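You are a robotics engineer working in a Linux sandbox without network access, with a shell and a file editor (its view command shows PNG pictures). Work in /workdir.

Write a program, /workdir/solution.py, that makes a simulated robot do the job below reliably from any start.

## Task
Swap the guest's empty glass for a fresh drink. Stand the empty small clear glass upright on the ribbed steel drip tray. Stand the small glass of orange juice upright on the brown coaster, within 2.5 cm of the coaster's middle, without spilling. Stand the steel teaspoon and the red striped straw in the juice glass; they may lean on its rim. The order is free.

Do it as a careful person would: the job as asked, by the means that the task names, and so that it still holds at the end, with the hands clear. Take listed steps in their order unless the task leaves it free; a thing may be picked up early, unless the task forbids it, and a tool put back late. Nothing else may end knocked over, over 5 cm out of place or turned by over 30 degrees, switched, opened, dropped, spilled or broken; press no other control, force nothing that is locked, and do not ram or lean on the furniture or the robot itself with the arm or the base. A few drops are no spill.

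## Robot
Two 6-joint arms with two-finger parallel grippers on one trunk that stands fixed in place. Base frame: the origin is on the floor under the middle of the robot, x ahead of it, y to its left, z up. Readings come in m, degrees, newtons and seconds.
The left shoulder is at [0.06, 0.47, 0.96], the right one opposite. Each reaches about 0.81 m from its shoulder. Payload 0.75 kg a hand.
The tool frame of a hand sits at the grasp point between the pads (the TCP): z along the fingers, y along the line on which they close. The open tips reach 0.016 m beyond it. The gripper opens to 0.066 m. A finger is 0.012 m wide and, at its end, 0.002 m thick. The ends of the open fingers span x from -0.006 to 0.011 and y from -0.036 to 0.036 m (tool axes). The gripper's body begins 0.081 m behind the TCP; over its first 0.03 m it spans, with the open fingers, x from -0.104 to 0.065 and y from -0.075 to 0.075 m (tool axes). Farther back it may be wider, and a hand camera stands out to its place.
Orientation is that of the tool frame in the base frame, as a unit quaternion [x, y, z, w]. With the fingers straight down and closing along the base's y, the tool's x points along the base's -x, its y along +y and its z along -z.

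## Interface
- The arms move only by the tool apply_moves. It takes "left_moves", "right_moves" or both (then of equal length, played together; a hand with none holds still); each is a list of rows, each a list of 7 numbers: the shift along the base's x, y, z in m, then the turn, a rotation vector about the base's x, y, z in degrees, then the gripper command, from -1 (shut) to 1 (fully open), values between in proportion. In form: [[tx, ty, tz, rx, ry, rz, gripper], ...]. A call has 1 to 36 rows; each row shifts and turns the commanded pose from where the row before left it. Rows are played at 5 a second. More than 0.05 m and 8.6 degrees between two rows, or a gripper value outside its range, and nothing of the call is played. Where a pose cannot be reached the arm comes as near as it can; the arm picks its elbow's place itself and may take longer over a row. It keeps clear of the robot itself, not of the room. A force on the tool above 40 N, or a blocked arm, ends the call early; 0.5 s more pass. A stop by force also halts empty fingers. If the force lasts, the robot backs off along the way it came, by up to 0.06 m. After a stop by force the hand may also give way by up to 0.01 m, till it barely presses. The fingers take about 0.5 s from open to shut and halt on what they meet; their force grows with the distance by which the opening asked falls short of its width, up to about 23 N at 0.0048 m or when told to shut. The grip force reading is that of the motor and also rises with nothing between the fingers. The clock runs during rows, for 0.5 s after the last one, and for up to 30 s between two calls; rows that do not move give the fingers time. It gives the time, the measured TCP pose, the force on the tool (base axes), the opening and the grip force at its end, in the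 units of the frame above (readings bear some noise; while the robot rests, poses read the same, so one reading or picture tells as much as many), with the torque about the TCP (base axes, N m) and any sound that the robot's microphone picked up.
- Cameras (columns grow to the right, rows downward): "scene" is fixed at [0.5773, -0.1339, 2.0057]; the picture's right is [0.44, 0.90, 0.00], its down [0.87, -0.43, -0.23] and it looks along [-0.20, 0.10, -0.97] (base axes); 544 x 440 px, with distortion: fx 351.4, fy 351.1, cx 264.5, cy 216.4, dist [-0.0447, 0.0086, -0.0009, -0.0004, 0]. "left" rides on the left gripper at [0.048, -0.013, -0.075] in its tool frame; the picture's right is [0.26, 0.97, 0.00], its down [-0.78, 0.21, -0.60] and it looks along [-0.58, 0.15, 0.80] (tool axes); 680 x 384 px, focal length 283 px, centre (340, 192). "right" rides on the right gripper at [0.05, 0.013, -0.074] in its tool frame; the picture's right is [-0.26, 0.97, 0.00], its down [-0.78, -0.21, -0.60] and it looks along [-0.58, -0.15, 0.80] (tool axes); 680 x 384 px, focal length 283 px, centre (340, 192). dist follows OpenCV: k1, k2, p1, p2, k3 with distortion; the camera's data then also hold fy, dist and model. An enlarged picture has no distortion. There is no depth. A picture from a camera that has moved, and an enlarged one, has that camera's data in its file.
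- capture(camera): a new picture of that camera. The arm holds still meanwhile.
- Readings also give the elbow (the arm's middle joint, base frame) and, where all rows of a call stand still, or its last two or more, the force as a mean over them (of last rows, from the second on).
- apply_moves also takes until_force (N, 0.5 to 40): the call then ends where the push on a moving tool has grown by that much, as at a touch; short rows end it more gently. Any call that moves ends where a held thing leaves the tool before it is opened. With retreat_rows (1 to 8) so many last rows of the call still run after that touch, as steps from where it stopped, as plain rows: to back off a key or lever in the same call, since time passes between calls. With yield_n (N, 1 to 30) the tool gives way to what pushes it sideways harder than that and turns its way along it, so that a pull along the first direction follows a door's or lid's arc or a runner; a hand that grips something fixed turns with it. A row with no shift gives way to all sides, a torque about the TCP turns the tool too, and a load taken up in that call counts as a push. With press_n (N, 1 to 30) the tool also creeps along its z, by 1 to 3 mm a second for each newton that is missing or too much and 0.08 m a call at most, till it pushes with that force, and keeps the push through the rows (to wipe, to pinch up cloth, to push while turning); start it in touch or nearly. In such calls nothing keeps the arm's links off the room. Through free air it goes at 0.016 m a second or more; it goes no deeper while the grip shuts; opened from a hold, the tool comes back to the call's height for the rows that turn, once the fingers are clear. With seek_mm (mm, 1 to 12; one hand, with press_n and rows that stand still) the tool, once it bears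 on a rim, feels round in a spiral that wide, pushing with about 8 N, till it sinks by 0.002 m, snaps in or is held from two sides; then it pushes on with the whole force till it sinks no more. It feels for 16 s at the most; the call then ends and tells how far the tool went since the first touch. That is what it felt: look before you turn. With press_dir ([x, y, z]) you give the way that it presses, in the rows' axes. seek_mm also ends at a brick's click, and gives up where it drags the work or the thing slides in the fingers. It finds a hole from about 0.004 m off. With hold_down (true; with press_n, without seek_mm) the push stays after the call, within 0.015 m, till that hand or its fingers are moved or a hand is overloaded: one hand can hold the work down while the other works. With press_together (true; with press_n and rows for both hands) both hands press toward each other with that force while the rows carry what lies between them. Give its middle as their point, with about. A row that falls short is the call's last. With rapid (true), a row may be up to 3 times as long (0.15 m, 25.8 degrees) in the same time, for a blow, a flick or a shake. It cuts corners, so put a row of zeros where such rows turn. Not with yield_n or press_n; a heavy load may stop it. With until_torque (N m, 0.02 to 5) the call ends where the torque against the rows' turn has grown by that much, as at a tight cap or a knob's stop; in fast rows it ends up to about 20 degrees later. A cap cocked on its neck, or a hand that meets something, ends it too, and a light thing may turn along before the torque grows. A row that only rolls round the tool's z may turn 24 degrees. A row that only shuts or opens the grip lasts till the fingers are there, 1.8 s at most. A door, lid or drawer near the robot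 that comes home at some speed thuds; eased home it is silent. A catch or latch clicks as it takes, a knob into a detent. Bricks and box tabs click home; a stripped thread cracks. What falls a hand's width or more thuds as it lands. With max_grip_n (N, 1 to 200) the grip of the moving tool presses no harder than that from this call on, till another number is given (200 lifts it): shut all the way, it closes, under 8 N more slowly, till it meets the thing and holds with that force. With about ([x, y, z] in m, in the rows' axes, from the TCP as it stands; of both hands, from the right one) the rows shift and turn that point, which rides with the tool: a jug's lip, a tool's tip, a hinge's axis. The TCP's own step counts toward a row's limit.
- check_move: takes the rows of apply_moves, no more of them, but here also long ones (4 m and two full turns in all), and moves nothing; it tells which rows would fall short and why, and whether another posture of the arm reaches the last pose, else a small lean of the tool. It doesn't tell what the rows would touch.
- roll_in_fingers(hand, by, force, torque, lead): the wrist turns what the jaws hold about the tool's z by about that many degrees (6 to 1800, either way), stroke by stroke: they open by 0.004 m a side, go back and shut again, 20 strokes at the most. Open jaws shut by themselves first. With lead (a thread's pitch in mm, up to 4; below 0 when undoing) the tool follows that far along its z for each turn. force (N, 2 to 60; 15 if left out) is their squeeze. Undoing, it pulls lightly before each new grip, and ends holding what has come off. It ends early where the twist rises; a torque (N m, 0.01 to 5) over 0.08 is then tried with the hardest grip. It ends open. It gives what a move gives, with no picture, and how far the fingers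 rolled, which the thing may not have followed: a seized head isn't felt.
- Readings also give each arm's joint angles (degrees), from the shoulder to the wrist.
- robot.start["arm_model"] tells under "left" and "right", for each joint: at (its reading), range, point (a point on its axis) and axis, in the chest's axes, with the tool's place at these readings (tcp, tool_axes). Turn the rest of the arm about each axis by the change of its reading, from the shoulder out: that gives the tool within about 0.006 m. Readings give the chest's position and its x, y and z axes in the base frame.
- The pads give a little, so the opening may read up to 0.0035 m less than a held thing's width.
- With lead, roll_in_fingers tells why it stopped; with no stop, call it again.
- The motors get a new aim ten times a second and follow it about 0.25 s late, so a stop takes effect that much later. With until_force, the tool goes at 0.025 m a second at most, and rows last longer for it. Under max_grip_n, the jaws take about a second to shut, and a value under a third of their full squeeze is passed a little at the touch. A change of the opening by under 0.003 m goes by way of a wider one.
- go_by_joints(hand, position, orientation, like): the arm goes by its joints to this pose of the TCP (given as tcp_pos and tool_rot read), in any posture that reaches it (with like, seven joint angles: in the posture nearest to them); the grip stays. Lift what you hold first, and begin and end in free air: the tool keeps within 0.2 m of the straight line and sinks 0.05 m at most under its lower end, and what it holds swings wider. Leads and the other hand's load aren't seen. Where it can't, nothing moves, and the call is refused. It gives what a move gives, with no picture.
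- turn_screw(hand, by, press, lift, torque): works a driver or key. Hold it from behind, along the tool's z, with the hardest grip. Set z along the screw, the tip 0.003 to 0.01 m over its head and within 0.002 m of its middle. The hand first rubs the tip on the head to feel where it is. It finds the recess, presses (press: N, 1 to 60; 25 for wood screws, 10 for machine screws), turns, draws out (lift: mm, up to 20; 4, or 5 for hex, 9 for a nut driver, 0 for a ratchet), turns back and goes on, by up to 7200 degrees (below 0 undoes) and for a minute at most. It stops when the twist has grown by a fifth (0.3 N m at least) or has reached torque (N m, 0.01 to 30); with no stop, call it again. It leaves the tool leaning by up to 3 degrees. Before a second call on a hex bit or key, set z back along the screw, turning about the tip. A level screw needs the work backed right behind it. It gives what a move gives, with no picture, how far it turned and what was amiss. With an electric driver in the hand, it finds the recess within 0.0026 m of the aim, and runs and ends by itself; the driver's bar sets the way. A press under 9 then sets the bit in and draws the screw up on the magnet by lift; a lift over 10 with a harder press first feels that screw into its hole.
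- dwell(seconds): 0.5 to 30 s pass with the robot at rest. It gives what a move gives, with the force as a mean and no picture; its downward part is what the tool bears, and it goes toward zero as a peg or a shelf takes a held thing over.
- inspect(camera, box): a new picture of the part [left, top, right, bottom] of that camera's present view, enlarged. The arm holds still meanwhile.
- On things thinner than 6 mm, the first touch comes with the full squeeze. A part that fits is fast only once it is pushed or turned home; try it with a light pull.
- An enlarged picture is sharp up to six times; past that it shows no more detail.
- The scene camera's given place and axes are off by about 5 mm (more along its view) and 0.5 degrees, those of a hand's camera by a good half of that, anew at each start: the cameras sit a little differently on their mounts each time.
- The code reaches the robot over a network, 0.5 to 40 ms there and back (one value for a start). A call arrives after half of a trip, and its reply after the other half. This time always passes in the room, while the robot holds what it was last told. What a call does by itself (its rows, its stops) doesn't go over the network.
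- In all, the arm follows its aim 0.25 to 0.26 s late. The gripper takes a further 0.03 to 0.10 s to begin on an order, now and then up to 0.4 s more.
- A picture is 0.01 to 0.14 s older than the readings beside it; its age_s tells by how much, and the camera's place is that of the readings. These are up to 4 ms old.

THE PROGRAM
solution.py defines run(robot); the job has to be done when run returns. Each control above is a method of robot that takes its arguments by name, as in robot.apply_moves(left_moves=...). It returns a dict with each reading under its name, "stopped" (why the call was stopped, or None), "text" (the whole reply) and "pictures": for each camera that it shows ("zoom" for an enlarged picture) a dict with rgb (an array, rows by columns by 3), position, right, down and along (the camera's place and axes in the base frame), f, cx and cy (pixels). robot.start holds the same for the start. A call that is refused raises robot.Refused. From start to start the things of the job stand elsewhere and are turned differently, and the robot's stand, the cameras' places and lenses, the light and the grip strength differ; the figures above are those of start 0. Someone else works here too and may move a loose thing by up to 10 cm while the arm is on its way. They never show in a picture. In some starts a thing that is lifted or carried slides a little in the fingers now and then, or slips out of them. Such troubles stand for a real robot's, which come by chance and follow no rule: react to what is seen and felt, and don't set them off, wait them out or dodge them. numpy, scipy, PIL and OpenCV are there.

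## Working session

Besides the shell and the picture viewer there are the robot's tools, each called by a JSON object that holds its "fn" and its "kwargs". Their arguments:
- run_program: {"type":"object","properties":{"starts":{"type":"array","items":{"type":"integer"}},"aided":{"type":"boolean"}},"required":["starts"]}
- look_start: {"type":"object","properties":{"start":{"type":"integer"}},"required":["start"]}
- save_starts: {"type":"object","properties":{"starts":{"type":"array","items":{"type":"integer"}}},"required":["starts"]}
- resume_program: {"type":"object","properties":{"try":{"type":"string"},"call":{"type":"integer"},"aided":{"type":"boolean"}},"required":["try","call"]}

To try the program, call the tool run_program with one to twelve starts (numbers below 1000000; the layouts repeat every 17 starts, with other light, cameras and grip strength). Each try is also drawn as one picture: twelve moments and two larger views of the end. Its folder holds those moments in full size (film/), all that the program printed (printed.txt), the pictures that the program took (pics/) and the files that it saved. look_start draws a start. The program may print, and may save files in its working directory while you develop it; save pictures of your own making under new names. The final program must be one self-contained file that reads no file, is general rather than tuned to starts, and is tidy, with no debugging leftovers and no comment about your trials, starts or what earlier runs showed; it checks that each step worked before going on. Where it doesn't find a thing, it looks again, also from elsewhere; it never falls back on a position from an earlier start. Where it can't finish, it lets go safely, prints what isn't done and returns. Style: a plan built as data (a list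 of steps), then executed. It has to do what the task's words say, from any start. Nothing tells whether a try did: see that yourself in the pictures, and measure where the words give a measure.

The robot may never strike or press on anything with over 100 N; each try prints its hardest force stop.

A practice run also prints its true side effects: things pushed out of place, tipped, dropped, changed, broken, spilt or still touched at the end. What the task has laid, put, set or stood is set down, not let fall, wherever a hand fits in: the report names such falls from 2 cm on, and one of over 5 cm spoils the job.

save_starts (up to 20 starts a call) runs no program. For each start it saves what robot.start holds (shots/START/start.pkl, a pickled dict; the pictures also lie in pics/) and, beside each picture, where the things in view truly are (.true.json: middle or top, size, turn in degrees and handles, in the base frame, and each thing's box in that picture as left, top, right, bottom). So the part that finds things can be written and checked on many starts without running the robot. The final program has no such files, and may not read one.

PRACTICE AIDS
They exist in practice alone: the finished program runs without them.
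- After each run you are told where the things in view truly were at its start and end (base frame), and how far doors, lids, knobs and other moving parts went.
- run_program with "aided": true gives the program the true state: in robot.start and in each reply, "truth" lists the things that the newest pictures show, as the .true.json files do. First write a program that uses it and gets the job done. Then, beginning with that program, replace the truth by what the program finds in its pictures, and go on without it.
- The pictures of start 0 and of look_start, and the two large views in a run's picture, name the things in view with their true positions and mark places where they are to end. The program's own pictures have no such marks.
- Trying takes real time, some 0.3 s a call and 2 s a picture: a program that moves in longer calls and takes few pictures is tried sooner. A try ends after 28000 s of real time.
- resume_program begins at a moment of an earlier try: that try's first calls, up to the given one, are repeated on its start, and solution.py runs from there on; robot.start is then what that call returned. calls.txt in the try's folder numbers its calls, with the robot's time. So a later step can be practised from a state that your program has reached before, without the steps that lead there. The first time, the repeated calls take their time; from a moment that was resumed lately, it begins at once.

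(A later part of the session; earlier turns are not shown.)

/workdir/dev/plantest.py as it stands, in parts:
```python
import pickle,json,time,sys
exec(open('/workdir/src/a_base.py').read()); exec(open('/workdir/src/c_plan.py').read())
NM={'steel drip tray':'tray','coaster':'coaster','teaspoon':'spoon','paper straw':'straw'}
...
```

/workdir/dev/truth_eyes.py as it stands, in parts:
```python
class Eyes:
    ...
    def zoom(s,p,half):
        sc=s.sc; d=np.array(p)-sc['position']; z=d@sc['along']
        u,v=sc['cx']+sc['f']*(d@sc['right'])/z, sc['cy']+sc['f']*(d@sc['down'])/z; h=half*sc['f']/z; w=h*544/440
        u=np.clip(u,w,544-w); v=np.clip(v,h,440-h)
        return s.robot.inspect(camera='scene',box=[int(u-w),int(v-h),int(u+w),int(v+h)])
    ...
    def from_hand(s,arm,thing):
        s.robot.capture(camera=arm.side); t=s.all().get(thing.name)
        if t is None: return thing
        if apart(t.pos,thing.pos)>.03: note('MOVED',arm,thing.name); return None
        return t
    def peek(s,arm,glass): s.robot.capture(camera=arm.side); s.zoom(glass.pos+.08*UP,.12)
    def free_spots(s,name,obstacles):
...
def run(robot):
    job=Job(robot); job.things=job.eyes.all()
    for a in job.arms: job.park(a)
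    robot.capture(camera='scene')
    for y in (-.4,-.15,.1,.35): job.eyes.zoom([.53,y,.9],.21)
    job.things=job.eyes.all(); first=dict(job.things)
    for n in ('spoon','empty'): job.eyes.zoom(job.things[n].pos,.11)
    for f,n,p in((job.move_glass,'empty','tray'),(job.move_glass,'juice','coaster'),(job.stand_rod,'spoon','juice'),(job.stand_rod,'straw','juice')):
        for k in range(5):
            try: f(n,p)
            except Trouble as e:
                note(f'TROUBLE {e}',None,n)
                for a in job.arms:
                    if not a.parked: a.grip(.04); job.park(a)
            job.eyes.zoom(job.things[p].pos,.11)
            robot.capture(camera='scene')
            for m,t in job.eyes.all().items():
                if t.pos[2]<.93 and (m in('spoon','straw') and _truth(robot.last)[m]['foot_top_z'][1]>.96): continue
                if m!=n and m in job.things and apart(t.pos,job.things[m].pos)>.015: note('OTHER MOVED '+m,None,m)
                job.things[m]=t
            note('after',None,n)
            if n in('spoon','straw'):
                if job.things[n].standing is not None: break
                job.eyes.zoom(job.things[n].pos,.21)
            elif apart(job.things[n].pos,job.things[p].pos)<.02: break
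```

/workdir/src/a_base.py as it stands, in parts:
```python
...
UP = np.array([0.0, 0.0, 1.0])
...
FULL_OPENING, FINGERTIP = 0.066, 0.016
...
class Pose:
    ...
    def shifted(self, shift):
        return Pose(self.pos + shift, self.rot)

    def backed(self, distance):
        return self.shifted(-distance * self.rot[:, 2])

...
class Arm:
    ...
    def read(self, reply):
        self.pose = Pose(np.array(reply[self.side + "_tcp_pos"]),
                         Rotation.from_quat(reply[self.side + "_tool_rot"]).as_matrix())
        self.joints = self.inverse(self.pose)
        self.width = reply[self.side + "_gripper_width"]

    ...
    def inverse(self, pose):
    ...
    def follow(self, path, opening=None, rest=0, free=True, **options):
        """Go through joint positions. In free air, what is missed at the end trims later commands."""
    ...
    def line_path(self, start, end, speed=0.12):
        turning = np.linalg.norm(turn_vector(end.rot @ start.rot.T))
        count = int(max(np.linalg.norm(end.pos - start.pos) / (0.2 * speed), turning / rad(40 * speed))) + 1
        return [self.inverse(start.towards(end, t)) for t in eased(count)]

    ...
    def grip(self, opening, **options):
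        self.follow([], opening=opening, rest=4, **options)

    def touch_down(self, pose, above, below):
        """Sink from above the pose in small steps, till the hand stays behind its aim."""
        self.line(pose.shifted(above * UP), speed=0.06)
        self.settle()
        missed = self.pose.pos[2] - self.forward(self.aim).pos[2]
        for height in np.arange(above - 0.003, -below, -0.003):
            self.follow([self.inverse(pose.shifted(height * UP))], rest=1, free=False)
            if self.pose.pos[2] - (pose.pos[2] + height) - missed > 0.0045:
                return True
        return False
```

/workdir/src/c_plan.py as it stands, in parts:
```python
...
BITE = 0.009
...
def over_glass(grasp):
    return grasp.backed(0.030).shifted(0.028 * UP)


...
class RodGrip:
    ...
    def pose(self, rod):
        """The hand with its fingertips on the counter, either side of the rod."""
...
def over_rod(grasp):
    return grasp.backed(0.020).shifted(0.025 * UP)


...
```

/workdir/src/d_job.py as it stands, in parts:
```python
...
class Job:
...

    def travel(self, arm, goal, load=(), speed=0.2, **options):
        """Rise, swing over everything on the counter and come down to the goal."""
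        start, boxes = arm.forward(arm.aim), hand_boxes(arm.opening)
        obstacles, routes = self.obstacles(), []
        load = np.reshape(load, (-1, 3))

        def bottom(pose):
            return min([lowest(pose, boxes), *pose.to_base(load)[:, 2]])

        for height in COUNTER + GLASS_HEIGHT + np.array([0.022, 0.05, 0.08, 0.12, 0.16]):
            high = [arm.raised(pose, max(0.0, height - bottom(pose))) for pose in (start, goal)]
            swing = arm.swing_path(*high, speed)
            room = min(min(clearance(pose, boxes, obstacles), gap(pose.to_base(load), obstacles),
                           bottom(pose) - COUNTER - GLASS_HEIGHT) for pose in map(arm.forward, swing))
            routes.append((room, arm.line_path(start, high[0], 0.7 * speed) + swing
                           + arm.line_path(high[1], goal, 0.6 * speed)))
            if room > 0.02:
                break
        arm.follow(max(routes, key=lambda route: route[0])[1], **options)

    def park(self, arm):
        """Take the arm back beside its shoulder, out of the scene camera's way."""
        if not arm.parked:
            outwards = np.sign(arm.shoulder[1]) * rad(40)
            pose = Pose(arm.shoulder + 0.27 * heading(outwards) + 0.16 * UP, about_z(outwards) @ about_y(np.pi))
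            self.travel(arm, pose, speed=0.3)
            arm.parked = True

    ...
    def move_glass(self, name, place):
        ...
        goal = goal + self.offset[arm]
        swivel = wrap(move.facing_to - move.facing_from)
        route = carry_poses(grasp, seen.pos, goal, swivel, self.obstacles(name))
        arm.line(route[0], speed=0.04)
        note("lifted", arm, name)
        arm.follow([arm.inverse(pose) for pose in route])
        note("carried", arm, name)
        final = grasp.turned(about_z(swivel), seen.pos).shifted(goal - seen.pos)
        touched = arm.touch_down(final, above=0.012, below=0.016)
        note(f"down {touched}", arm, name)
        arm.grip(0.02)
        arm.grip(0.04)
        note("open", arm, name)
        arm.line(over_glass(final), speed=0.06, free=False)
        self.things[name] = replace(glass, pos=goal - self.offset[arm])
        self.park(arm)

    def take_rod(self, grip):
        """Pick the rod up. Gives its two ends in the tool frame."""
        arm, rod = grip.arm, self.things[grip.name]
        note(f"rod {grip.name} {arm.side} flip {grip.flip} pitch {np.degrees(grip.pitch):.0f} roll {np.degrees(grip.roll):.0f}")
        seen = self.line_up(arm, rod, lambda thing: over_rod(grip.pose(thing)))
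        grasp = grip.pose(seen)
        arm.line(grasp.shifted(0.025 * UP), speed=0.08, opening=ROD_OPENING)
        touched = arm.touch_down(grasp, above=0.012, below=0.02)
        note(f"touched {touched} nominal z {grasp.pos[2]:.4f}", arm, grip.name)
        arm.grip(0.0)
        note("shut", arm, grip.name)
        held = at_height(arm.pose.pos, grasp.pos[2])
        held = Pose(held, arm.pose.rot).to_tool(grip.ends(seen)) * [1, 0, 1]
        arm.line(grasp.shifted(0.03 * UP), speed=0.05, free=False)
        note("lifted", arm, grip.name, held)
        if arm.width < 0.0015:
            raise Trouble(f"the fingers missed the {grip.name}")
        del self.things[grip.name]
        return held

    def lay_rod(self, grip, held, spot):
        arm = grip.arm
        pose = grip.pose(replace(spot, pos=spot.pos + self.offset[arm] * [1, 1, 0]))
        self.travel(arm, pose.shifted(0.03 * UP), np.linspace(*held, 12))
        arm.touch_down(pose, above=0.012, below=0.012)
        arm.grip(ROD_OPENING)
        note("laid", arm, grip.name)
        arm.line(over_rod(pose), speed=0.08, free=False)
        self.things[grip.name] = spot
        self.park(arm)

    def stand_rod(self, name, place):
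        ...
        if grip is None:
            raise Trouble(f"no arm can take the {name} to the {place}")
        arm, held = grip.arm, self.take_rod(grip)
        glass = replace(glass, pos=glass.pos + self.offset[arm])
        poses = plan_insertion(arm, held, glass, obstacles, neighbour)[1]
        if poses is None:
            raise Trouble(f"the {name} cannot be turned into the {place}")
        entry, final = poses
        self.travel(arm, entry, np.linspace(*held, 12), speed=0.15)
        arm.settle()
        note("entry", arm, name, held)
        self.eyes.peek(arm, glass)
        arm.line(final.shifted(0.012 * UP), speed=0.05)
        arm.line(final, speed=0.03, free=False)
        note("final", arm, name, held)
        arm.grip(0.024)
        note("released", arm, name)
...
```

View /tmp/m.png

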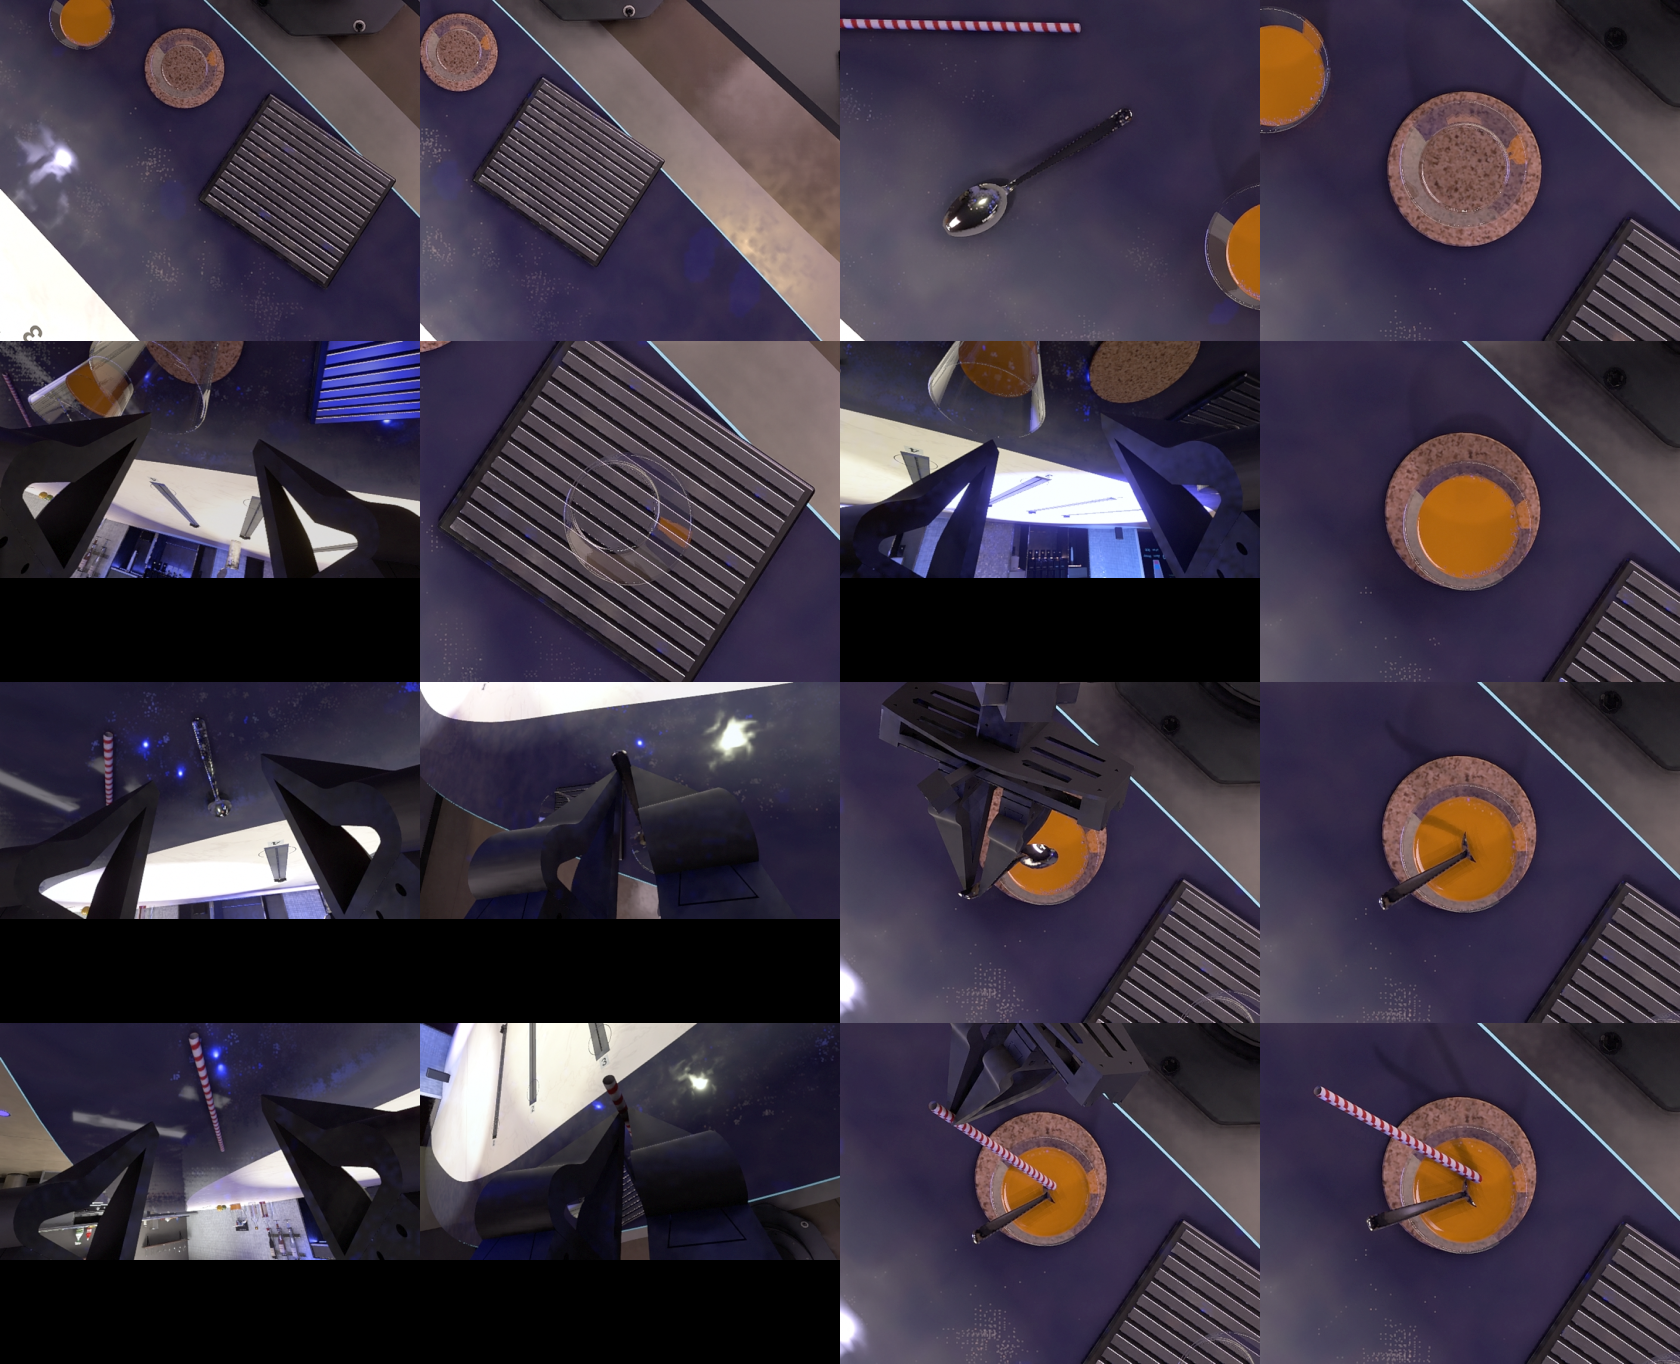

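```bash
cd /workdir; python3 - <<'E'
import re
p='src/c_plan.py';s=open(p).read()
s=s.replace("""    return grasp.backed(0.030).shifted(0.028 * UP)""","""    return grasp.backed(BITE + FINGERTIP - 0.028 / grasp.rot[2, 2])""")
s=s.replace("""    return grasp.backed(0.020).shifted(0.025 * UP)""","""    return grasp.backed(0.035).shifted(0.008 * UP)""")
open(p,'w').write(s)
p='src/d_job.py';s=open(p).read()
s=s.replace("def travel(self, arm, goal, load=(), speed=0.2,","def travel(self, arm, goal, load=(), speed=0.3,").replace("speed=0.3)\n            arm.parked","speed=0.45)\n            arm.parked")
s=s.replace("arm.line_path(start, high[0], 0.7 * speed)","arm.line_path(start, high[0], 0.5 * speed)").replace("arm.line_path(high[1], goal, 0.6 * speed)","arm.line_path(high[1], goal, 0.4 * speed)")
s=s.replace("np.linspace(*held, 12), speed=0.15)","np.linspace(*held, 12), speed=0.2)")
s=s.replace("        arm.grip(0.02)\n","").replace("above=0.012, below=0.016","above=0.008, below=0.016").replace("above=0.012, below=0.02","above=0.006, below=0.02").replace("above=0.012, below=0.012","above=0.006, below=0.012")
open(p,'w').write(s)
p='src/a_base.py';s=open(p).read()
s=s.replace("self.follow([self.inverse(pose.shifted(height * UP))], rest=1, free=False)","self.follow([self.inverse(pose.shifted(height * UP))], free=False)").replace("np.arange(above - 0.003, -below, -0.003)","np.arange(above - 0.004, -below, -0.004)")
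s=s.replace("self.follow([], opening=opening, rest=4, **options)","self.follow([], opening=opening, rest=2, **options)")
open(p,'w').write(s)
p='dev/truth_eyes.py';s=open(p).read()
s=s.replace("""        s.robot.capture(camera=arm.side); t=""","""        pic=s.robot.capture(camera=arm.side)['pictures'][arm.side]
        c=thing.pos+(.06*UP if thing.name in('empty','juice') else 0); d=c-pic['position']; z=d@pic['along']
        u,v=pic['cx']+pic['f']*(d@pic['right'])/z, pic['cy']+pic['f']*(d@pic['down'])/z; h=125; w=h*680/384
        u=np.clip(u,w,680-w); v=np.clip(v,h,384-h)
        s.robot.inspect(camera=arm.side,box=[int(u-w),int(v-h),int(u+w),int(v+h)])
        t=""")
s=s.replace("s.robot.capture(camera=arm.side); s.zoom(glass.pos+.08*UP,.12)","s.zoom(glass.pos+.08*UP,.12)")
s=s.replace("            robot.capture(camera='scene')\n            for m","            if k or n in('empty','juice'): robot.capture(camera='scene')\n            for m")
open(p,'w').write(s)
E
cat src/a_base.py src/c_plan.py src/d_job.py dev/truth_eyes.py dev/harness.py > solution.py
```

```text
(no output)
```

{"fn": "run_program", "kwargs": {"starts": [17,18,19,20,21,22,23,24,25,26,27,28], "aided": true}}

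```text
start 17: the program ran to its end; ended at 155 s after 109 calls; force stops 0; side effects: none; picture: runs/006_start17/film.png
truly, at the start (base frame, m): small glass middle [0.499, 0.14, 0.949], turned -90.0 degrees; steel drip tray middle [0.404, 0.347, 0.905], turned -178.0 degrees; small glass middle [0.466, 0.025, 0.943], turned -66.0 degrees; coaster middle [0.499, 0.14, 0.903], turned -90.0 degrees; teaspoon middle [0.51, -0.19, 0.907], turned -96.0 degrees; small glass top [0.466, 0.025, 0.908], turned -66.0 degrees; paper straw middle [0.68, -0.281, 0.903], turned 139.0 degrees
truly, at the end (base frame, m): small glass middle [0.404, 0.346, 0.954], turned -99.0 degrees; steel drip tray middle [0.404, 0.347, 0.905], turned -178.0 degrees; small glass middle [0.503, 0.139, 0.949], turned -72.0 degrees; coaster middle [0.5, 0.14, 0.903], turned -90.0 degrees; teaspoon middle [0.5, 0.121, 0.971], turned 61.0 degrees; small glass top [0.503, 0.139, 0.914], turned -72.0 degrees; paper straw middle [0.469, 0.12, 0.999], turned -140.0 degrees
 after | true [0.48, -0.107, 0.907] yaw -70.0 tilt 0 z [0.9, 0.914]
[68 87s] rod spoon left flip False pitch 30 roll 7
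[75 98s] touched True nominal z 0.9172 tcp [0.461, -0.059, 0.925] miss [0, -1, 9] w 30.0 | true [0.48, -0.107, 0.907] yaw -70.0 tilt 0 z [0.9, 0.914]
[76 99s] shut tcp [0.46, -0.061, 0.923] miss [0, -3, 8] w 8.1 | true [0.48, -0.109, 0.907] yaw -73.0 tilt 10 z [0.898, 0.917]
[77 101s] lifted tcp [0.462, -0.058, 0.956] miss [2, 0, 9] w 8.1 | true [0.483, -0.105, 0.932] yaw -71.0 tilt 15 z [0.911, 0.953] | mine [0.481, -0.104, 0.944] yaw -70 el 1 footz 0.943
[81 112s] entry tcp [0.486, 0.093, 1.124] miss [1, 0, 0] w 8.1 | true [0.503, 0.099, 1.065] yaw 55.0 tilt 79 z [0.994, 1.136] | mine [0.495, 0.106, 1.075] yaw 81 el 63 footz 1.013
[84 115s] final tcp [0.487, 0.108, 1.037] miss [-1, 2, 7] w 8.1 | true [0.504, 0.114, 0.979] yaw 54.0 tilt 79 z [0.908, 1.05] | mine [0.496, 0.121, 0.989] yaw 78 el 63 footz 0.926
[85 116s] released tcp [0.487, 0.108, 1.036] miss [-1, 1, 6] w 24.2 | true [0.492, 0.122, 0.97] yaw 52.0 tilt 56 z [0.908, 1.033]
[87 122s] parked tcp [0.267, 0.646, 1.134] miss [0, 2, 14] w 24.2 | true [0.492, 0.122, 0.97] yaw 52.0 tilt 56 z [0.908, 1.033]
[89 122s] after | true [0.492, 0.122, 0.97] yaw 52.0 tilt 56 z [0.908, 1.033]
[89 122s] rod straw right flip False pitch 30 roll 7
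[96 132s] touched True nominal z 0.9172 tcp [0.628, -0.238, 0.921] miss [0, 0, 6] w 30.4 | true [0.68, -0.281, 0.903] yaw 139.0 tilt 0 z [0.9, 0.906]
[97 133s] shut tcp [0.628, -0.238, 0.919] miss [1, -1, 4] w 4.2 | true [0.679, -0.285, 0.906] yaw 137.0 tilt 18 z [0.9, 0.913]
[98 134s] lifted tcp [0.63, -0.237, 0.95] miss [2, 1, 3] w 4.2 | true [0.68, -0.283, 0.936] yaw 136.0 tilt 18 z [0.931, 0.942] | mine [0.682, -0.279, 0.936] yaw -41 el 0 footz 0.935
[102 144s] entry tcp [0.431, 0.098, 1.158] miss [1, 0, 0] w 4.2 | true [0.455, 0.124, 1.093] yaw -160.0 tilt 87 z [1.002, 1.184] | mine [0.458, 0.123, 1.1] yaw 20 el 63 footz 1.013
[105 147s] final tcp [0.434, 0.102, 1.096] miss [-8, 0, 31] w 4.6 | true [0.462, 0.128, 1.038] yaw -165.0 tilt 84 z [0.951, 1.125] | mine [0.464, 0.13, 1.04] yaw 24 el 60 footz 0.955
[106 148s] released tcp [0.445, 0.1, 1.054] miss [2, -3, -10] w 24.0 | true [0.47, 0.119, 0.999] yaw -139.0 tilt 85 z [0.922, 1.077]
[108 155s] parked tcp [0.266, -0.646, 1.137] miss [-1, -2, 17] w 24.0 | true [0.469, 0.12, 0.999] yaw -140.0 tilt 83 z [0.921, 1.077]
[109 155s] after | true [0.469, 0.12, 0.999] yaw -140.0 tilt 83 z [0.921, 1.077]

start 18: the program ran to its end; ended at 217 s after 142 calls; force stops 2, the hardest at 40 N; side effects: none; picture: runs/006_start18/film.png
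truly, at the start (base frame, m): small glass middle [0.46, 0.144, 0.949], turned -90.0 degrees; steel drip tray middle [0.614, 0.279, 0.905], turned -174.0 degrees; small glass middle [0.435, -0.067, 0.943], turned -152.0 degrees; coaster middle [0.46, 0.144, 0.903], turned -90.0 degrees; teaspoon middle [0.596, -0.103, 0.907], turned -151.0 degrees; small glass top [0.435, -0.067, 0.908], turned -152.0 degrees; paper straw middle [0.529, -0.282, 0.903], turned -118.0 degrees
truly, at the end (base frame, m): small glass middle [0.618, 0.277, 0.954], turned -46.0 degrees; steel drip tray middle [0.614, 0.279, 0.905], turned -174.0 degrees; small glass middle [0.463, 0.133, 0.949], turned -136.0 degrees; coaster middle [0.461, 0.143, 0.903], turned -90.0 degrees; teaspoon middle [0.485, -0.11, 0.907], turned -77.0 degrees; small glass top [0.463, 0.133, 0.914], turned -136.0 degrees; paper straw middle [0.436, 0.113, 0.995], turned -148.0 degrees
s] rod spoon left flip False pitch 30 roll 7
[99 151s] touched True nominal z 0.9172 tcp [0.463, -0.055, 0.924] miss [-1, 0, 9] w 29.9 | true [0.479, -0.106, 0.907] yaw -75.0 tilt 13 z [0.897, 0.918]
[100 152s] shut tcp [0.462, -0.057, 0.921] miss [-2, -2, 5] w 0.1 | true [0.48, -0.108, 0.907] yaw -77.0 tilt 13 z [0.897, 0.918]
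[101 154s] lifted tcp [0.463, -0.058, 0.956] miss [-1, -2, 9] w 0.1 | true [0.48, -0.108, 0.907] yaw -77.0 tilt 13 z [0.897, 0.918] | mine [0.478, -0.107, 0.942] yaw -75 el -0 footz 0.942
[101 154s] TROUBLE the fingers missed the spoon | true [0.48, -0.108, 0.907] yaw -77.0 tilt 13 z [0.897, 0.918]
[105 161s] after | true [0.48, -0.108, 0.907] yaw -77.0 tilt 13 z [0.897, 0.918]
[106 161s] rod spoon left flip False pitch 30 roll 7
[113 172s] touched True nominal z 0.9172 tcp [0.467, -0.057, 0.924] miss [0, 0, 9] w 30.4 | true [0.48, -0.108, 0.907] yaw -77.0 tilt 13 z [0.897, 0.918]
[114 173s] TROUBLE the left arm stopped: stopped in row 1 (left hand): the force on the tool passed its limit at 40 N (the readings are from after the stop); the commanded pose is now the measured one | true [0.483, -0.11, 0.907] yaw -77.0 tilt 5 z [0.899, 0.916]
[118 180s] after | true [0.485, -0.11, 0.907] yaw -77.0 tilt 13 z [0.897, 0.918]
[119 180s] rod straw right flip False pitch 30 roll 0
[129 193s] touched True nominal z 0.9169 tcp [0.496, -0.343, 0.916] miss [-1, -1, 5] w 30.4 | true [0.529, -0.282, 0.903] yaw -118.0 tilt 0 z [0.9, 0.906]
[130 194s] shut tcp [0.496, -0.342, 0.916] miss [-1, 0, 5] w 4.5 | true [0.533, -0.284, 0.903] yaw -120.0 tilt 1 z [0.9, 0.906]
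[131 195s] lifted tcp [0.496, -0.342, 0.945] miss [-1, 0, -2] w 4.5 | true [0.533, -0.283, 0.933] yaw -120.0 tilt 1 z [0.93, 0.936] | mine [0.528, -0.281, 0.931] yaw 62 el 0 footz 0.931
[135 205s] entry tcp [0.388, 0.119, 1.162] miss [1, 0, 0] w 4.5 | true [0.419, 0.136, 1.11] yaw -173.0 tilt 93 z [1.02, 1.2] | mine [0.419, 0.132, 1.101] yaw -0 el 63 footz 1.013
[138 209s] final tcp [0.399, 0.117, 1.073] miss [-1, -2, 5] w 4.5 | true [0.432, 0.135, 1.019] yaw -174.0 tilt 93 z [0.93, 1.109] | mine [0.43, 0.131, 1.012] yaw 0 el 63 footz 0.924
[139 210s] released tcp [0.399, 0.117, 1.072] miss [-1, -2, 4] w 24.3 | true [0.432, 0.134, 1.003] yaw -173.0 tilt 94 z [0.914, 1.092]
[141 217s] parked tcp [0.264, -0.647, 1.14] miss [-3, -3, 20] w 24.3 | true [0.436, 0.113, 0.995] yaw -148.0 tilt 120 z [0.913, 1.076]
[142 217s] after | true [0.436, 0.113, 0.995] yaw -148.0 tilt 120 z [0.913, 1.076]

start 19: the program ran to its end; ended at 186 s after 127 calls; force stops 0; side effects: none; picture: runs/006_start19/film.png
truly, at the start (base frame, m): small glass middle [0.46, 0.256, 0.949], turned -90.0 degrees; steel drip tray middle [0.552, 0.464, 0.905], turned 44.0 degrees; small glass middle [0.516, 0.079, 0.943], turned -48.0 degrees; coaster middle [0.46, 0.256, 0.903], turned -90.0 degrees; teaspoon middle [0.5, -0.014, 0.907], turned 0.0 degrees; small glass top [0.516, 0.079, 0.908], turned -48.0 degrees; paper straw middle [0.552, -0.2, 0.903], turned 51.0 degrees
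truly, at the end (base frame, m): small glass middle [0.551, 0.465, 0.954], turned -59.0 degrees; steel drip tray middle [0.552, 0.464, 0.905], turned 44.0 degrees; small glass middle [0.464, 0.26, 0.949], turned -11.0 degrees; coaster middle [0.46, 0.256, 0.903], turned -90.0 degrees; teaspoon middle [0.471, 0.244, 0.971], turned 98.0 degrees; small glass top [0.464, 0.26, 0.914], turned -11.0 degrees; paper straw middle [0.496, 0.275, 0.996], turned 11.0 degrees
] | mine [0.467, 0.242, 0.981] yaw 100 el 63 footz 0.919
[81 112s] released tcp [0.466, 0.228, 1.033] miss [-1, 2, -1] w 23.7 | true [0.469, 0.244, 0.97] yaw 106.0 tilt 56 z [0.908, 1.033]
[83 118s] parked tcp [0.267, 0.645, 1.128] miss [0, 1, 8] w 23.7 | true [0.469, 0.244, 0.97] yaw 106.0 tilt 56 z [0.908, 1.033]
[85 118s] after | true [0.469, 0.244, 0.97] yaw 106.0 tilt 56 z [0.908, 1.033]
[85 118s] direct inf relayed 1.2 Thing(name='straw', pos=array([ 0.48 , -0.105,  0.9  ]), yaw=np.float64(1.9634954084936207), score=0.0, standing=None)
[85 118s] rod straw right flip False pitch -15 roll 0
[95 132s] touched True nominal z 0.9170 tcp [0.549, -0.203, 0.917] miss [-1, -1, 6] w 28.9 | true [0.552, -0.2, 0.903] yaw 51.0 tilt 0 z [0.9, 0.906]
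[96 133s] shut tcp [0.552, -0.206, 0.917] miss [2, -3, 6] w 4.7 | true [0.556, -0.203, 0.903] yaw 51.0 tilt 25 z [0.899, 0.907]
[97 135s] lifted tcp [0.55, -0.205, 0.94] miss [0, -2, -7] w 4.7 | true [0.554, -0.202, 0.925] yaw 51.0 tilt 24 z [0.919, 0.931] | mine [0.553, -0.202, 0.926] yaw -129 el -1 footz 0.928
[103 143s] laid tcp [0.48, -0.108, 0.917] miss [-1, 0, 6] w 29.7 | true [0.479, -0.105, 0.903] yaw 113.0 tilt 23 z [0.899, 0.907]
[106 150s] after | true [0.479, -0.105, 0.903] yaw 113.0 tilt 23 z [0.899, 0.907]
[107 150s] rod straw left flip False pitch 30 roll 0
[114 160s] touched True nominal z 0.9169 tcp [0.453, -0.042, 0.924] miss [0, 0, 9] w 28.8 | true [0.479, -0.105, 0.903] yaw 113.0 tilt 23 z [0.899, 0.907]
[115 162s] shut tcp [0.459, -0.039, 0.924] miss [7, 4, 9] w 4.7 | true [0.493, -0.1, 0.906] yaw 114.0 tilt 13 z [0.901, 0.911]
[116 163s] lifted tcp [0.453, -0.044, 0.952] miss [1, -1, 5] w 4.6 | true [0.486, -0.105, 0.934] yaw 113.0 tilt 13 z [0.928, 0.939] | mine [0.48, -0.107, 0.937] yaw -67 el 0 footz 0.936
[119 172s] entry tcp [0.527, 0.26, 1.17] miss [-1, 0, 1] w 4.6 | true [0.499, 0.264, 1.094] yaw 1.0 tilt 60 z [1.008, 1.18] | mine [0.509, 0.259, 1.102] yaw -180 el 63 footz 1.014
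[122 176s] final tcp [0.513, 0.26, 1.078] miss [-2, 0, 3] w 4.7 | true [0.488, 0.266, 1.001] yaw 2.0 tilt 62 z [0.913, 1.088] | mine [0.496, 0.26, 1.01] yaw -179 el 64 footz 0.921
[123 177s] released tcp [0.513, 0.26, 1.078] miss [-2, 0, 3] w 23.9 | true [0.496, 0.275, 0.996] yaw 11.0 tilt 57 z [0.914, 1.079]
[125 186s] parked tcp [0.264, 0.646, 1.128] miss [-2, 2, 8] w 23.9 | true [0.496, 0.275, 0.996] yaw 11.0 tilt 57 z [0.914, 1.079]
[127 186s] after | true [0.496, 0.275, 0.996] yaw 11.0 tilt 57 z [0.914, 1.079]

start 20: the program ran to its end; ended at 225 s after 152 calls; force stops 0; side effects: none; picture: runs/006_start20/film.png
truly, at the start (base frame, m): small glass middle [0.41, 0.264, 0.949], turned -90.0 degrees; steel drip tray middle [0.449, 0.495, 0.905], turned 136.0 degrees; small glass middle [0.395, 0.162, 0.943], turned -106.0 degrees; coaster middle [0.41, 0.264, 0.903], turned -90.0 degrees; teaspoon middle [0.472, -0.003, 0.907], turned 37.0 degrees; small glass top [0.395, 0.162, 0.908], turned -106.0 degrees; paper straw middle [0.495, -0.137, 0.903], turned -5.0 degrees
truly, at the end (base frame, m): small glass middle [0.455, 0.497, 0.954], turned -50.0 degrees; steel drip tray middle [0.449, 0.495, 0.905], turned 136.0 degrees; small glass middle [0.413, 0.261, 0.949], turned -87.0 degrees; coaster middle [0.411, 0.263, 0.903], turned -90.0 degrees; teaspoon middle [0.413, 0.243, 0.97], turned 104.0 degrees; small glass top [0.413, 0.261, 0.914], turned -87.0 degrees; paper straw middle [0.447, 0.26, 0.996], turned 11.0 degrees
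15, 0.243, 0.981] yaw 99 el 63 footz 0.918
[104 140s] released tcp [0.412, 0.231, 1.031] miss [-1, 1, -2] w 24.3 | true [0.413, 0.243, 0.97] yaw 105.0 tilt 56 z [0.908, 1.033]
[106 146s] parked tcp [0.266, 0.645, 1.124] miss [0, 1, 4] w 24.3 | true [0.413, 0.243, 0.97] yaw 105.0 tilt 56 z [0.908, 1.033]
[108 146s] after | true [0.413, 0.243, 0.97] yaw 105.0 tilt 56 z [0.908, 1.033]
[108 146s] direct inf relayed 0.9 Thing(name='straw', pos=array([ 0.48 , -0.105,  0.9  ]), yaw=np.float64(1.9634954084936207), score=0.0, standing=None)
[108 146s] rod straw right flip False pitch -15 roll 0
[118 162s] touched True nominal z 0.9170 tcp [0.492, -0.136, 0.916] miss [0, 0, 5] w 29.5 | true [0.495, -0.137, 0.903] yaw -5.0 tilt 0 z [0.9, 0.906]
[119 163s] shut tcp [0.492, -0.132, 0.917] miss [0, 4, 6] w 4.3 | true [0.495, -0.137, 0.903] yaw -5.0 tilt 22 z [0.899, 0.907]
[120 165s] lifted tcp [0.492, -0.134, 0.944] miss [0, 2, -3] w 4.3 | true [0.495, -0.139, 0.93] yaw -6.0 tilt 21 z [0.925, 0.935] | mine [0.495, -0.135, 0.93] yaw 175 el -1 footz 0.932
[127 181s] laid tcp [0.48, -0.107, 0.916] miss [-1, 1, 5] w 30.0 | true [0.479, -0.109, 0.903] yaw 112.0 tilt 23 z [0.899, 0.907]
[130 188s] after | true [0.479, -0.109, 0.903] yaw 112.0 tilt 23 z [0.899, 0.907]
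[131 188s] rod straw left flip False pitch 30 roll 0
[139 199s] touched True nominal z 0.9169 tcp [0.453, -0.046, 0.917] miss [-1, 0, 6] w 29.7 | true [0.479, -0.109, 0.903] yaw 112.0 tilt 23 z [0.899, 0.907]
[140 200s] shut tcp [0.461, -0.042, 0.916] miss [7, 4, 5] w 4.3 | true [0.487, -0.105, 0.905] yaw 117.0 tilt 22 z [0.901, 0.909]
[141 202s] lifted tcp [0.451, -0.049, 0.944] miss [-3, -3, -3] w 4.2 | true [0.477, -0.112, 0.93] yaw 116.0 tilt 22 z [0.925, 0.936] | mine [0.476, -0.112, 0.927] yaw -68 el 1 footz 0.925
[144 211s] entry tcp [0.477, 0.26, 1.169] miss [1, -1, 1] w 4.2 | true [0.462, 0.252, 1.108] yaw 12.0 tilt 66 z [1.017, 1.199] | mine [0.459, 0.26, 1.101] yaw -179 el 63 footz 1.014
[147 215s] final tcp [0.461, 0.262, 1.076] miss [-2, 1, 2] w 4.2 | true [0.447, 0.253, 1.015] yaw 11.0 tilt 66 z [0.924, 1.106] | mine [0.443, 0.262, 1.009] yaw -180 el 63 footz 0.921
[148 216s] released tcp [0.461, 0.262, 1.076] miss [-2, 1, 1] w 24.3 | true [0.447, 0.26, 0.996] yaw 11.0 tilt 54 z [0.914, 1.077]
[150 224s] parked tcp [0.265, 0.645, 1.128] miss [-2, 2, 9] w 24.3 | true [0.447, 0.26, 0.996] yaw 11.0 tilt 54 z [0.914, 1.077]
[152 224s] after | true [0.447, 0.26, 0.996] yaw 11.0 tilt 54 z [0.914, 1.077]

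start 21: the program ran to its end; ended at 203 s after 133 calls; force stops 1, the hardest at 40 N; side effects: none; picture: runs/006_start21/film.png
truly, at the start (base frame, m): small glass middle [0.46, 0.156, 0.949], turned -90.0 degrees; steel drip tray middle [0.525, 0.368, 0.905], turned 152.0 degrees; small glass middle [0.418, -0.017, 0.943], turned -60.0 degrees; coaster middle [0.46, 0.156, 0.903], turned -90.0 degrees; teaspoon middle [0.544, -0.14, 0.907], turned 137.0 degrees; small glass top [0.418, -0.017, 0.908], turned -60.0 degrees; paper straw middle [0.557, -0.302, 0.903], turned -44.0 degrees
truly, at the end (base frame, m): small glass middle [0.526, 0.367, 0.954], turned -68.0 degrees; steel drip tray middle [0.525, 0.368, 0.905], turned 152.0 degrees; small glass middle [0.462, 0.16, 0.949], turned -67.0 degrees; coaster middle [0.46, 0.156, 0.903], turned -90.0 degrees; teaspoon middle [0.467, 0.144, 0.97], turned 101.0 degrees; small glass top [0.462, 0.16, 0.914], turned -67.0 degrees; paper straw middle [0.439, 0.131, 0.999], turned 65.0 degrees
ootz 0.934
[90 140s] entry tcp [0.483, 0.124, 1.127] miss [1, -1, 0] w 8.2 | true [0.477, 0.138, 1.072] yaw 118.0 tilt 61 z [1.007, 1.137] | mine [0.479, 0.132, 1.076] yaw 121 el 63 footz 1.014
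[93 143s] final tcp [0.474, 0.137, 1.034] miss [-1, 1, 1] w 8.2 | true [0.468, 0.151, 0.979] yaw 117.0 tilt 61 z [0.914, 1.044] | mine [0.471, 0.145, 0.983] yaw 120 el 63 footz 0.920
[94 144s] released tcp [0.474, 0.137, 1.034] miss [-1, 1, 1] w 24.3 | true [0.47, 0.145, 0.97] yaw 117.0 tilt 55 z [0.909, 1.032]
[96 150s] parked tcp [0.265, 0.644, 1.129] miss [-2, 0, 9] w 24.3 | true [0.47, 0.145, 0.97] yaw 117.0 tilt 55 z [0.909, 1.032]
[98 150s] after | true [0.47, 0.145, 0.97] yaw 117.0 tilt 55 z [0.909, 1.032]
[98 150s] rod straw right flip False pitch 30 roll 0
[106 160s] touched True nominal z 0.9169 tcp [0.508, -0.255, 0.918] miss [0, 0, 7] w 31.4 | true [0.557, -0.302, 0.903] yaw -44.0 tilt 0 z [0.9, 0.906]
[107 161s] TROUBLE the right arm stopped: stopped in row 1 (right hand): the force on the tool passed its limit at 40 N (the readings are from after the stop); the commanded pose is now the measured one | true [0.554, -0.307, 0.903] yaw -47.0 tilt 22 z [0.899, 0.907]
[110 167s] after | true [0.554, -0.307, 0.903] yaw -47.0 tilt 23 z [0.899, 0.907]
[111 167s] rod straw right flip False pitch 30 roll 0
[119 178s] touched True nominal z 0.9169 tcp [0.508, -0.258, 0.918] miss [1, 0, 7] w 31.7 | true [0.554, -0.307, 0.903] yaw -47.0 tilt 23 z [0.899, 0.907]
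[120 179s] shut tcp [0.508, -0.258, 0.917] miss [1, -1, 7] w 4.6 | true [0.551, -0.31, 0.904] yaw -50.0 tilt 21 z [0.899, 0.908]
[121 180s] lifted tcp [0.509, -0.256, 0.943] miss [2, 1, -4] w 4.5 | true [0.552, -0.308, 0.927] yaw -51.0 tilt 21 z [0.922, 0.933] | mine [0.555, -0.305, 0.927] yaw -47 el 1 footz 0.925
[125 191s] entry tcp [0.393, 0.12, 1.159] miss [0, 0, 0] w 4.5 | true [0.417, 0.143, 1.099] yaw 22.0 tilt 89 z [1.008, 1.191] | mine [0.42, 0.145, 1.101] yaw 20 el 63 footz 1.013
[128 194s] final tcp [0.406, 0.122, 1.061] miss [1, -2, -3] w 4.7 | true [0.428, 0.155, 1.006] yaw 38.0 tilt 96 z [0.917, 1.094] | mine [0.433, 0.147, 1.003] yaw 20 el 63 footz 0.915
[129 196s] released tcp [0.406, 0.121, 1.057] miss [1, -3, -7] w 23.8 | true [0.439, 0.131, 0.999] yaw 65.0 tilt 117 z [0.919, 1.08]
[131 203s] parked tcp [0.267, -0.647, 1.135] miss [0, -4, 15] w 23.8 | true [0.439, 0.131, 0.999] yaw 65.0 tilt 106 z [0.919, 1.08]
[133 203s] after | true [0.439, 0.131, 0.999] yaw 65.0 tilt 106 z [0.919, 1.08]

start 22: the program ran to its end; ended at 153 s after 113 calls; force stops 0; side effects: none; picture: runs/006_start22/film.png
truly, at the start (base frame, m): small glass middle [0.46, -0.014, 0.949], turned -90.0 degrees; steel drip tray middle [0.612, 0.231, 0.905], turned 88.0 degrees; small glass middle [0.577, -0.159, 0.943], turned 12.0 degrees; coaster middle [0.46, -0.014, 0.903], turned -90.0 degrees; teaspoon middle [0.541, -0.301, 0.907], turned 173.0 degrees; small glass top [0.577, -0.159, 0.908], turned 12.0 degrees; paper straw middle [0.594, -0.365, 0.903], turned -2.0 degrees
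truly, at the end (base frame, m): small glass middle [0.617, 0.223, 0.954], turned -71.0 degrees; steel drip tray middle [0.612, 0.231, 0.905], turned 88.0 degrees; small glass middle [0.453, -0.008, 0.949], turned 30.0 degrees; coaster middle [0.46, -0.014, 0.903], turned -90.0 degrees; teaspoon middle [0.471, -0.01, 0.971], turned -168.0 degrees; small glass top [0.453, -0.008, 0.914], turned 30.0 degrees; paper straw middle [0.474, -0.037, 0.997], turned 139.0 degrees
tilt 13 z [0.897, 0.918]
[67 85s] rod spoon right flip True pitch 0 roll 0
[79 97s] touched True nominal z 0.9160 tcp [0.592, -0.321, 0.915] miss [-1, 0, 9] w 29.8 | true [0.548, -0.332, 0.907] yaw -166.0 tilt 13 z [0.897, 0.918]
[80 98s] shut tcp [0.594, -0.327, 0.914] miss [1, -6, 8] w 7.1 | true [0.549, -0.336, 0.907] yaw -170.0 tilt 10 z [0.897, 0.918]
[81 99s] lifted tcp [0.593, -0.321, 0.955] miss [0, 0, 9] w 7.1 | true [0.549, -0.331, 0.948] yaw -168.0 tilt 10 z [0.938, 0.958] | mine [0.548, -0.332, 0.942] yaw -166 el 0 footz 0.942
[84 106s] entry tcp [0.492, 0.007, 1.121] miss [0, 0, -1] w 7.1 | true [0.484, -0.007, 1.07] yaw -170.0 tilt 61 z [1.005, 1.136] | mine [0.483, 0.003, 1.074] yaw -160 el 63 footz 1.012
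[87 110s] final tcp [0.477, 0.001, 1.038] miss [-2, -2, 10] w 7.1 | true [0.472, -0.016, 0.988] yaw -172.0 tilt 62 z [0.922, 1.054] | mine [0.469, -0.002, 0.991] yaw -161 el 64 footz 0.929
[88 111s] released tcp [0.477, 0.002, 1.037] miss [-2, -1, 9] w 24.3 | true [0.471, -0.01, 0.971] yaw -168.0 tilt 57 z [0.907, 1.034]
[90 118s] parked tcp [0.268, -0.647, 1.138] miss [1, -4, 18] w 24.3 | true [0.471, -0.01, 0.971] yaw -168.0 tilt 57 z [0.907, 1.034]
[92 118s] after | true [0.471, -0.01, 0.971] yaw -168.0 tilt 57 z [0.907, 1.034]
[92 118s] rod straw right flip False pitch 20 roll 0
[99 126s] touched True nominal z 0.9171 tcp [0.528, -0.363, 0.92] miss [0, 0, 5] w 30.0 | true [0.594, -0.365, 0.903] yaw -2.0 tilt 0 z [0.9, 0.906]
[100 127s] shut tcp [0.53, -0.366, 0.919] miss [1, -3, 4] w 4.5 | true [0.595, -0.379, 0.903] yaw -8.0 tilt 1 z [0.9, 0.906]
[101 128s] lifted tcp [0.53, -0.362, 0.944] miss [2, 0, -4] w 4.5 | true [0.596, -0.374, 0.926] yaw -8.0 tilt 2 z [0.921, 0.931] | mine [0.594, -0.365, 0.928] yaw -2 el 1 footz 0.926
[106 140s] entry tcp [0.496, -0.058, 1.161] miss [0, 1, -1] w 4.5 | true [0.484, -0.04, 1.096] yaw 141.0 tilt 69 z [1.013, 1.179] | mine [0.487, -0.036, 1.1] yaw 140 el 63 footz 1.012
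[109 144s] final tcp [0.484, -0.051, 1.075] miss [-2, -1, 7] w 4.5 | true [0.475, -0.036, 1.009] yaw 138.0 tilt 70 z [0.926, 1.092] | mine [0.475, -0.029, 1.013] yaw 139 el 63 footz 0.925
[110 145s] released tcp [0.484, -0.05, 1.074] miss [-3, 0, 6] w 24.5 | true [0.474, -0.037, 0.997] yaw 139.0 tilt 69 z [0.916, 1.079]
[112 153s] parked tcp [0.266, -0.648, 1.136] miss [-1, -5, 16] w 24.5 | true [0.474, -0.037, 0.997] yaw 139.0 tilt 69 z [0.916, 1.079]
[113 153s] after | true [0.474, -0.037, 0.997] yaw 139.0 tilt 69 z [0.916, 1.079]

start 23: the program ran to its end; ended at 125 s after 91 calls; force stops 0; side effects: none; picture: runs/006_start23/film.png
truly, at the start (base frame, m): small glass middle [0.46, 0.093, 0.949], turned -90.0 degrees; steel drip tray middle [0.487, 0.337, 0.905], turned -114.0 degrees; small glass middle [0.416, -0.064, 0.943], turned -106.0 degrees; coaster middle [0.46, 0.093, 0.903], turned -90.0 degrees; teaspoon middle [0.517, -0.194, 0.907], turned 34.0 degrees; paper straw middle [0.511, -0.33, 0.903], turned 24.0 degrees
truly, at the end (base frame, m): small glass middle [0.487, 0.337, 0.954], turned -89.0 degrees; steel drip tray middle [0.487, 0.337, 0.905], turned -114.0 degrees; small glass middle [0.468, 0.085, 0.949], turned -106.0 degrees; coaster middle [0.461, 0.092, 0.903], turned -90.0 degrees; teaspoon middle [0.45, 0.086, 0.97], turned -15.0 degrees; small glass top [0.468, 0.085, 0.914], turned -106.0 degrees; paper straw middle [0.435, 0.079, 0.997], turned 25.0 degrees
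] after | true [0.467, 0.085, 0.949] yaw -106.0 tilt 0 z [0.906, 0.991]
[50 63s] rod spoon right flip False pitch 20 roll 0
[58 72s] touched True nominal z 0.9171 tcp [0.475, -0.222, 0.919] miss [0, 0, 8] w 29.9 | true [0.517, -0.194, 0.907] yaw 34.0 tilt 0 z [0.9, 0.914]
[59 74s] shut tcp [0.474, -0.218, 0.92] miss [-2, 4, 9] w 1.7 | true [0.513, -0.184, 0.91] yaw 44.0 tilt 89 z [0.89, 0.931]
[60 75s] lifted tcp [0.476, -0.221, 0.944] miss [1, 2, -3] w 1.7 | true [0.516, -0.188, 0.933] yaw 43.0 tilt 89 z [0.915, 0.952] | mine [0.516, -0.193, 0.932] yaw 34 el 1 footz 0.930
[64 84s] entry tcp [0.417, 0.093, 1.117] miss [0, 0, -5] w 1.7 | true [0.435, 0.101, 1.064] yaw -22.0 tilt 122 z [1.0, 1.128] | mine [0.437, 0.096, 1.071] yaw -22 el 63 footz 1.008
[67 87s] final tcp [0.428, 0.087, 1.034] miss [-1, -1, 7] w 1.7 | true [0.444, 0.095, 0.981] yaw -19.0 tilt 123 z [0.918, 1.045] | mine [0.449, 0.091, 0.989] yaw -18 el 63 footz 0.926
[68 88s] released tcp [0.428, 0.087, 1.033] miss [0, -2, 6] w 23.9 | true [0.452, 0.094, 0.97] yaw -20.0 tilt 130 z [0.911, 1.029]
[70 95s] parked tcp [0.265, -0.647, 1.139] miss [-2, -3, 19] w 23.9 | true [0.452, 0.094, 0.97] yaw -20.0 tilt 130 z [0.911, 1.029]
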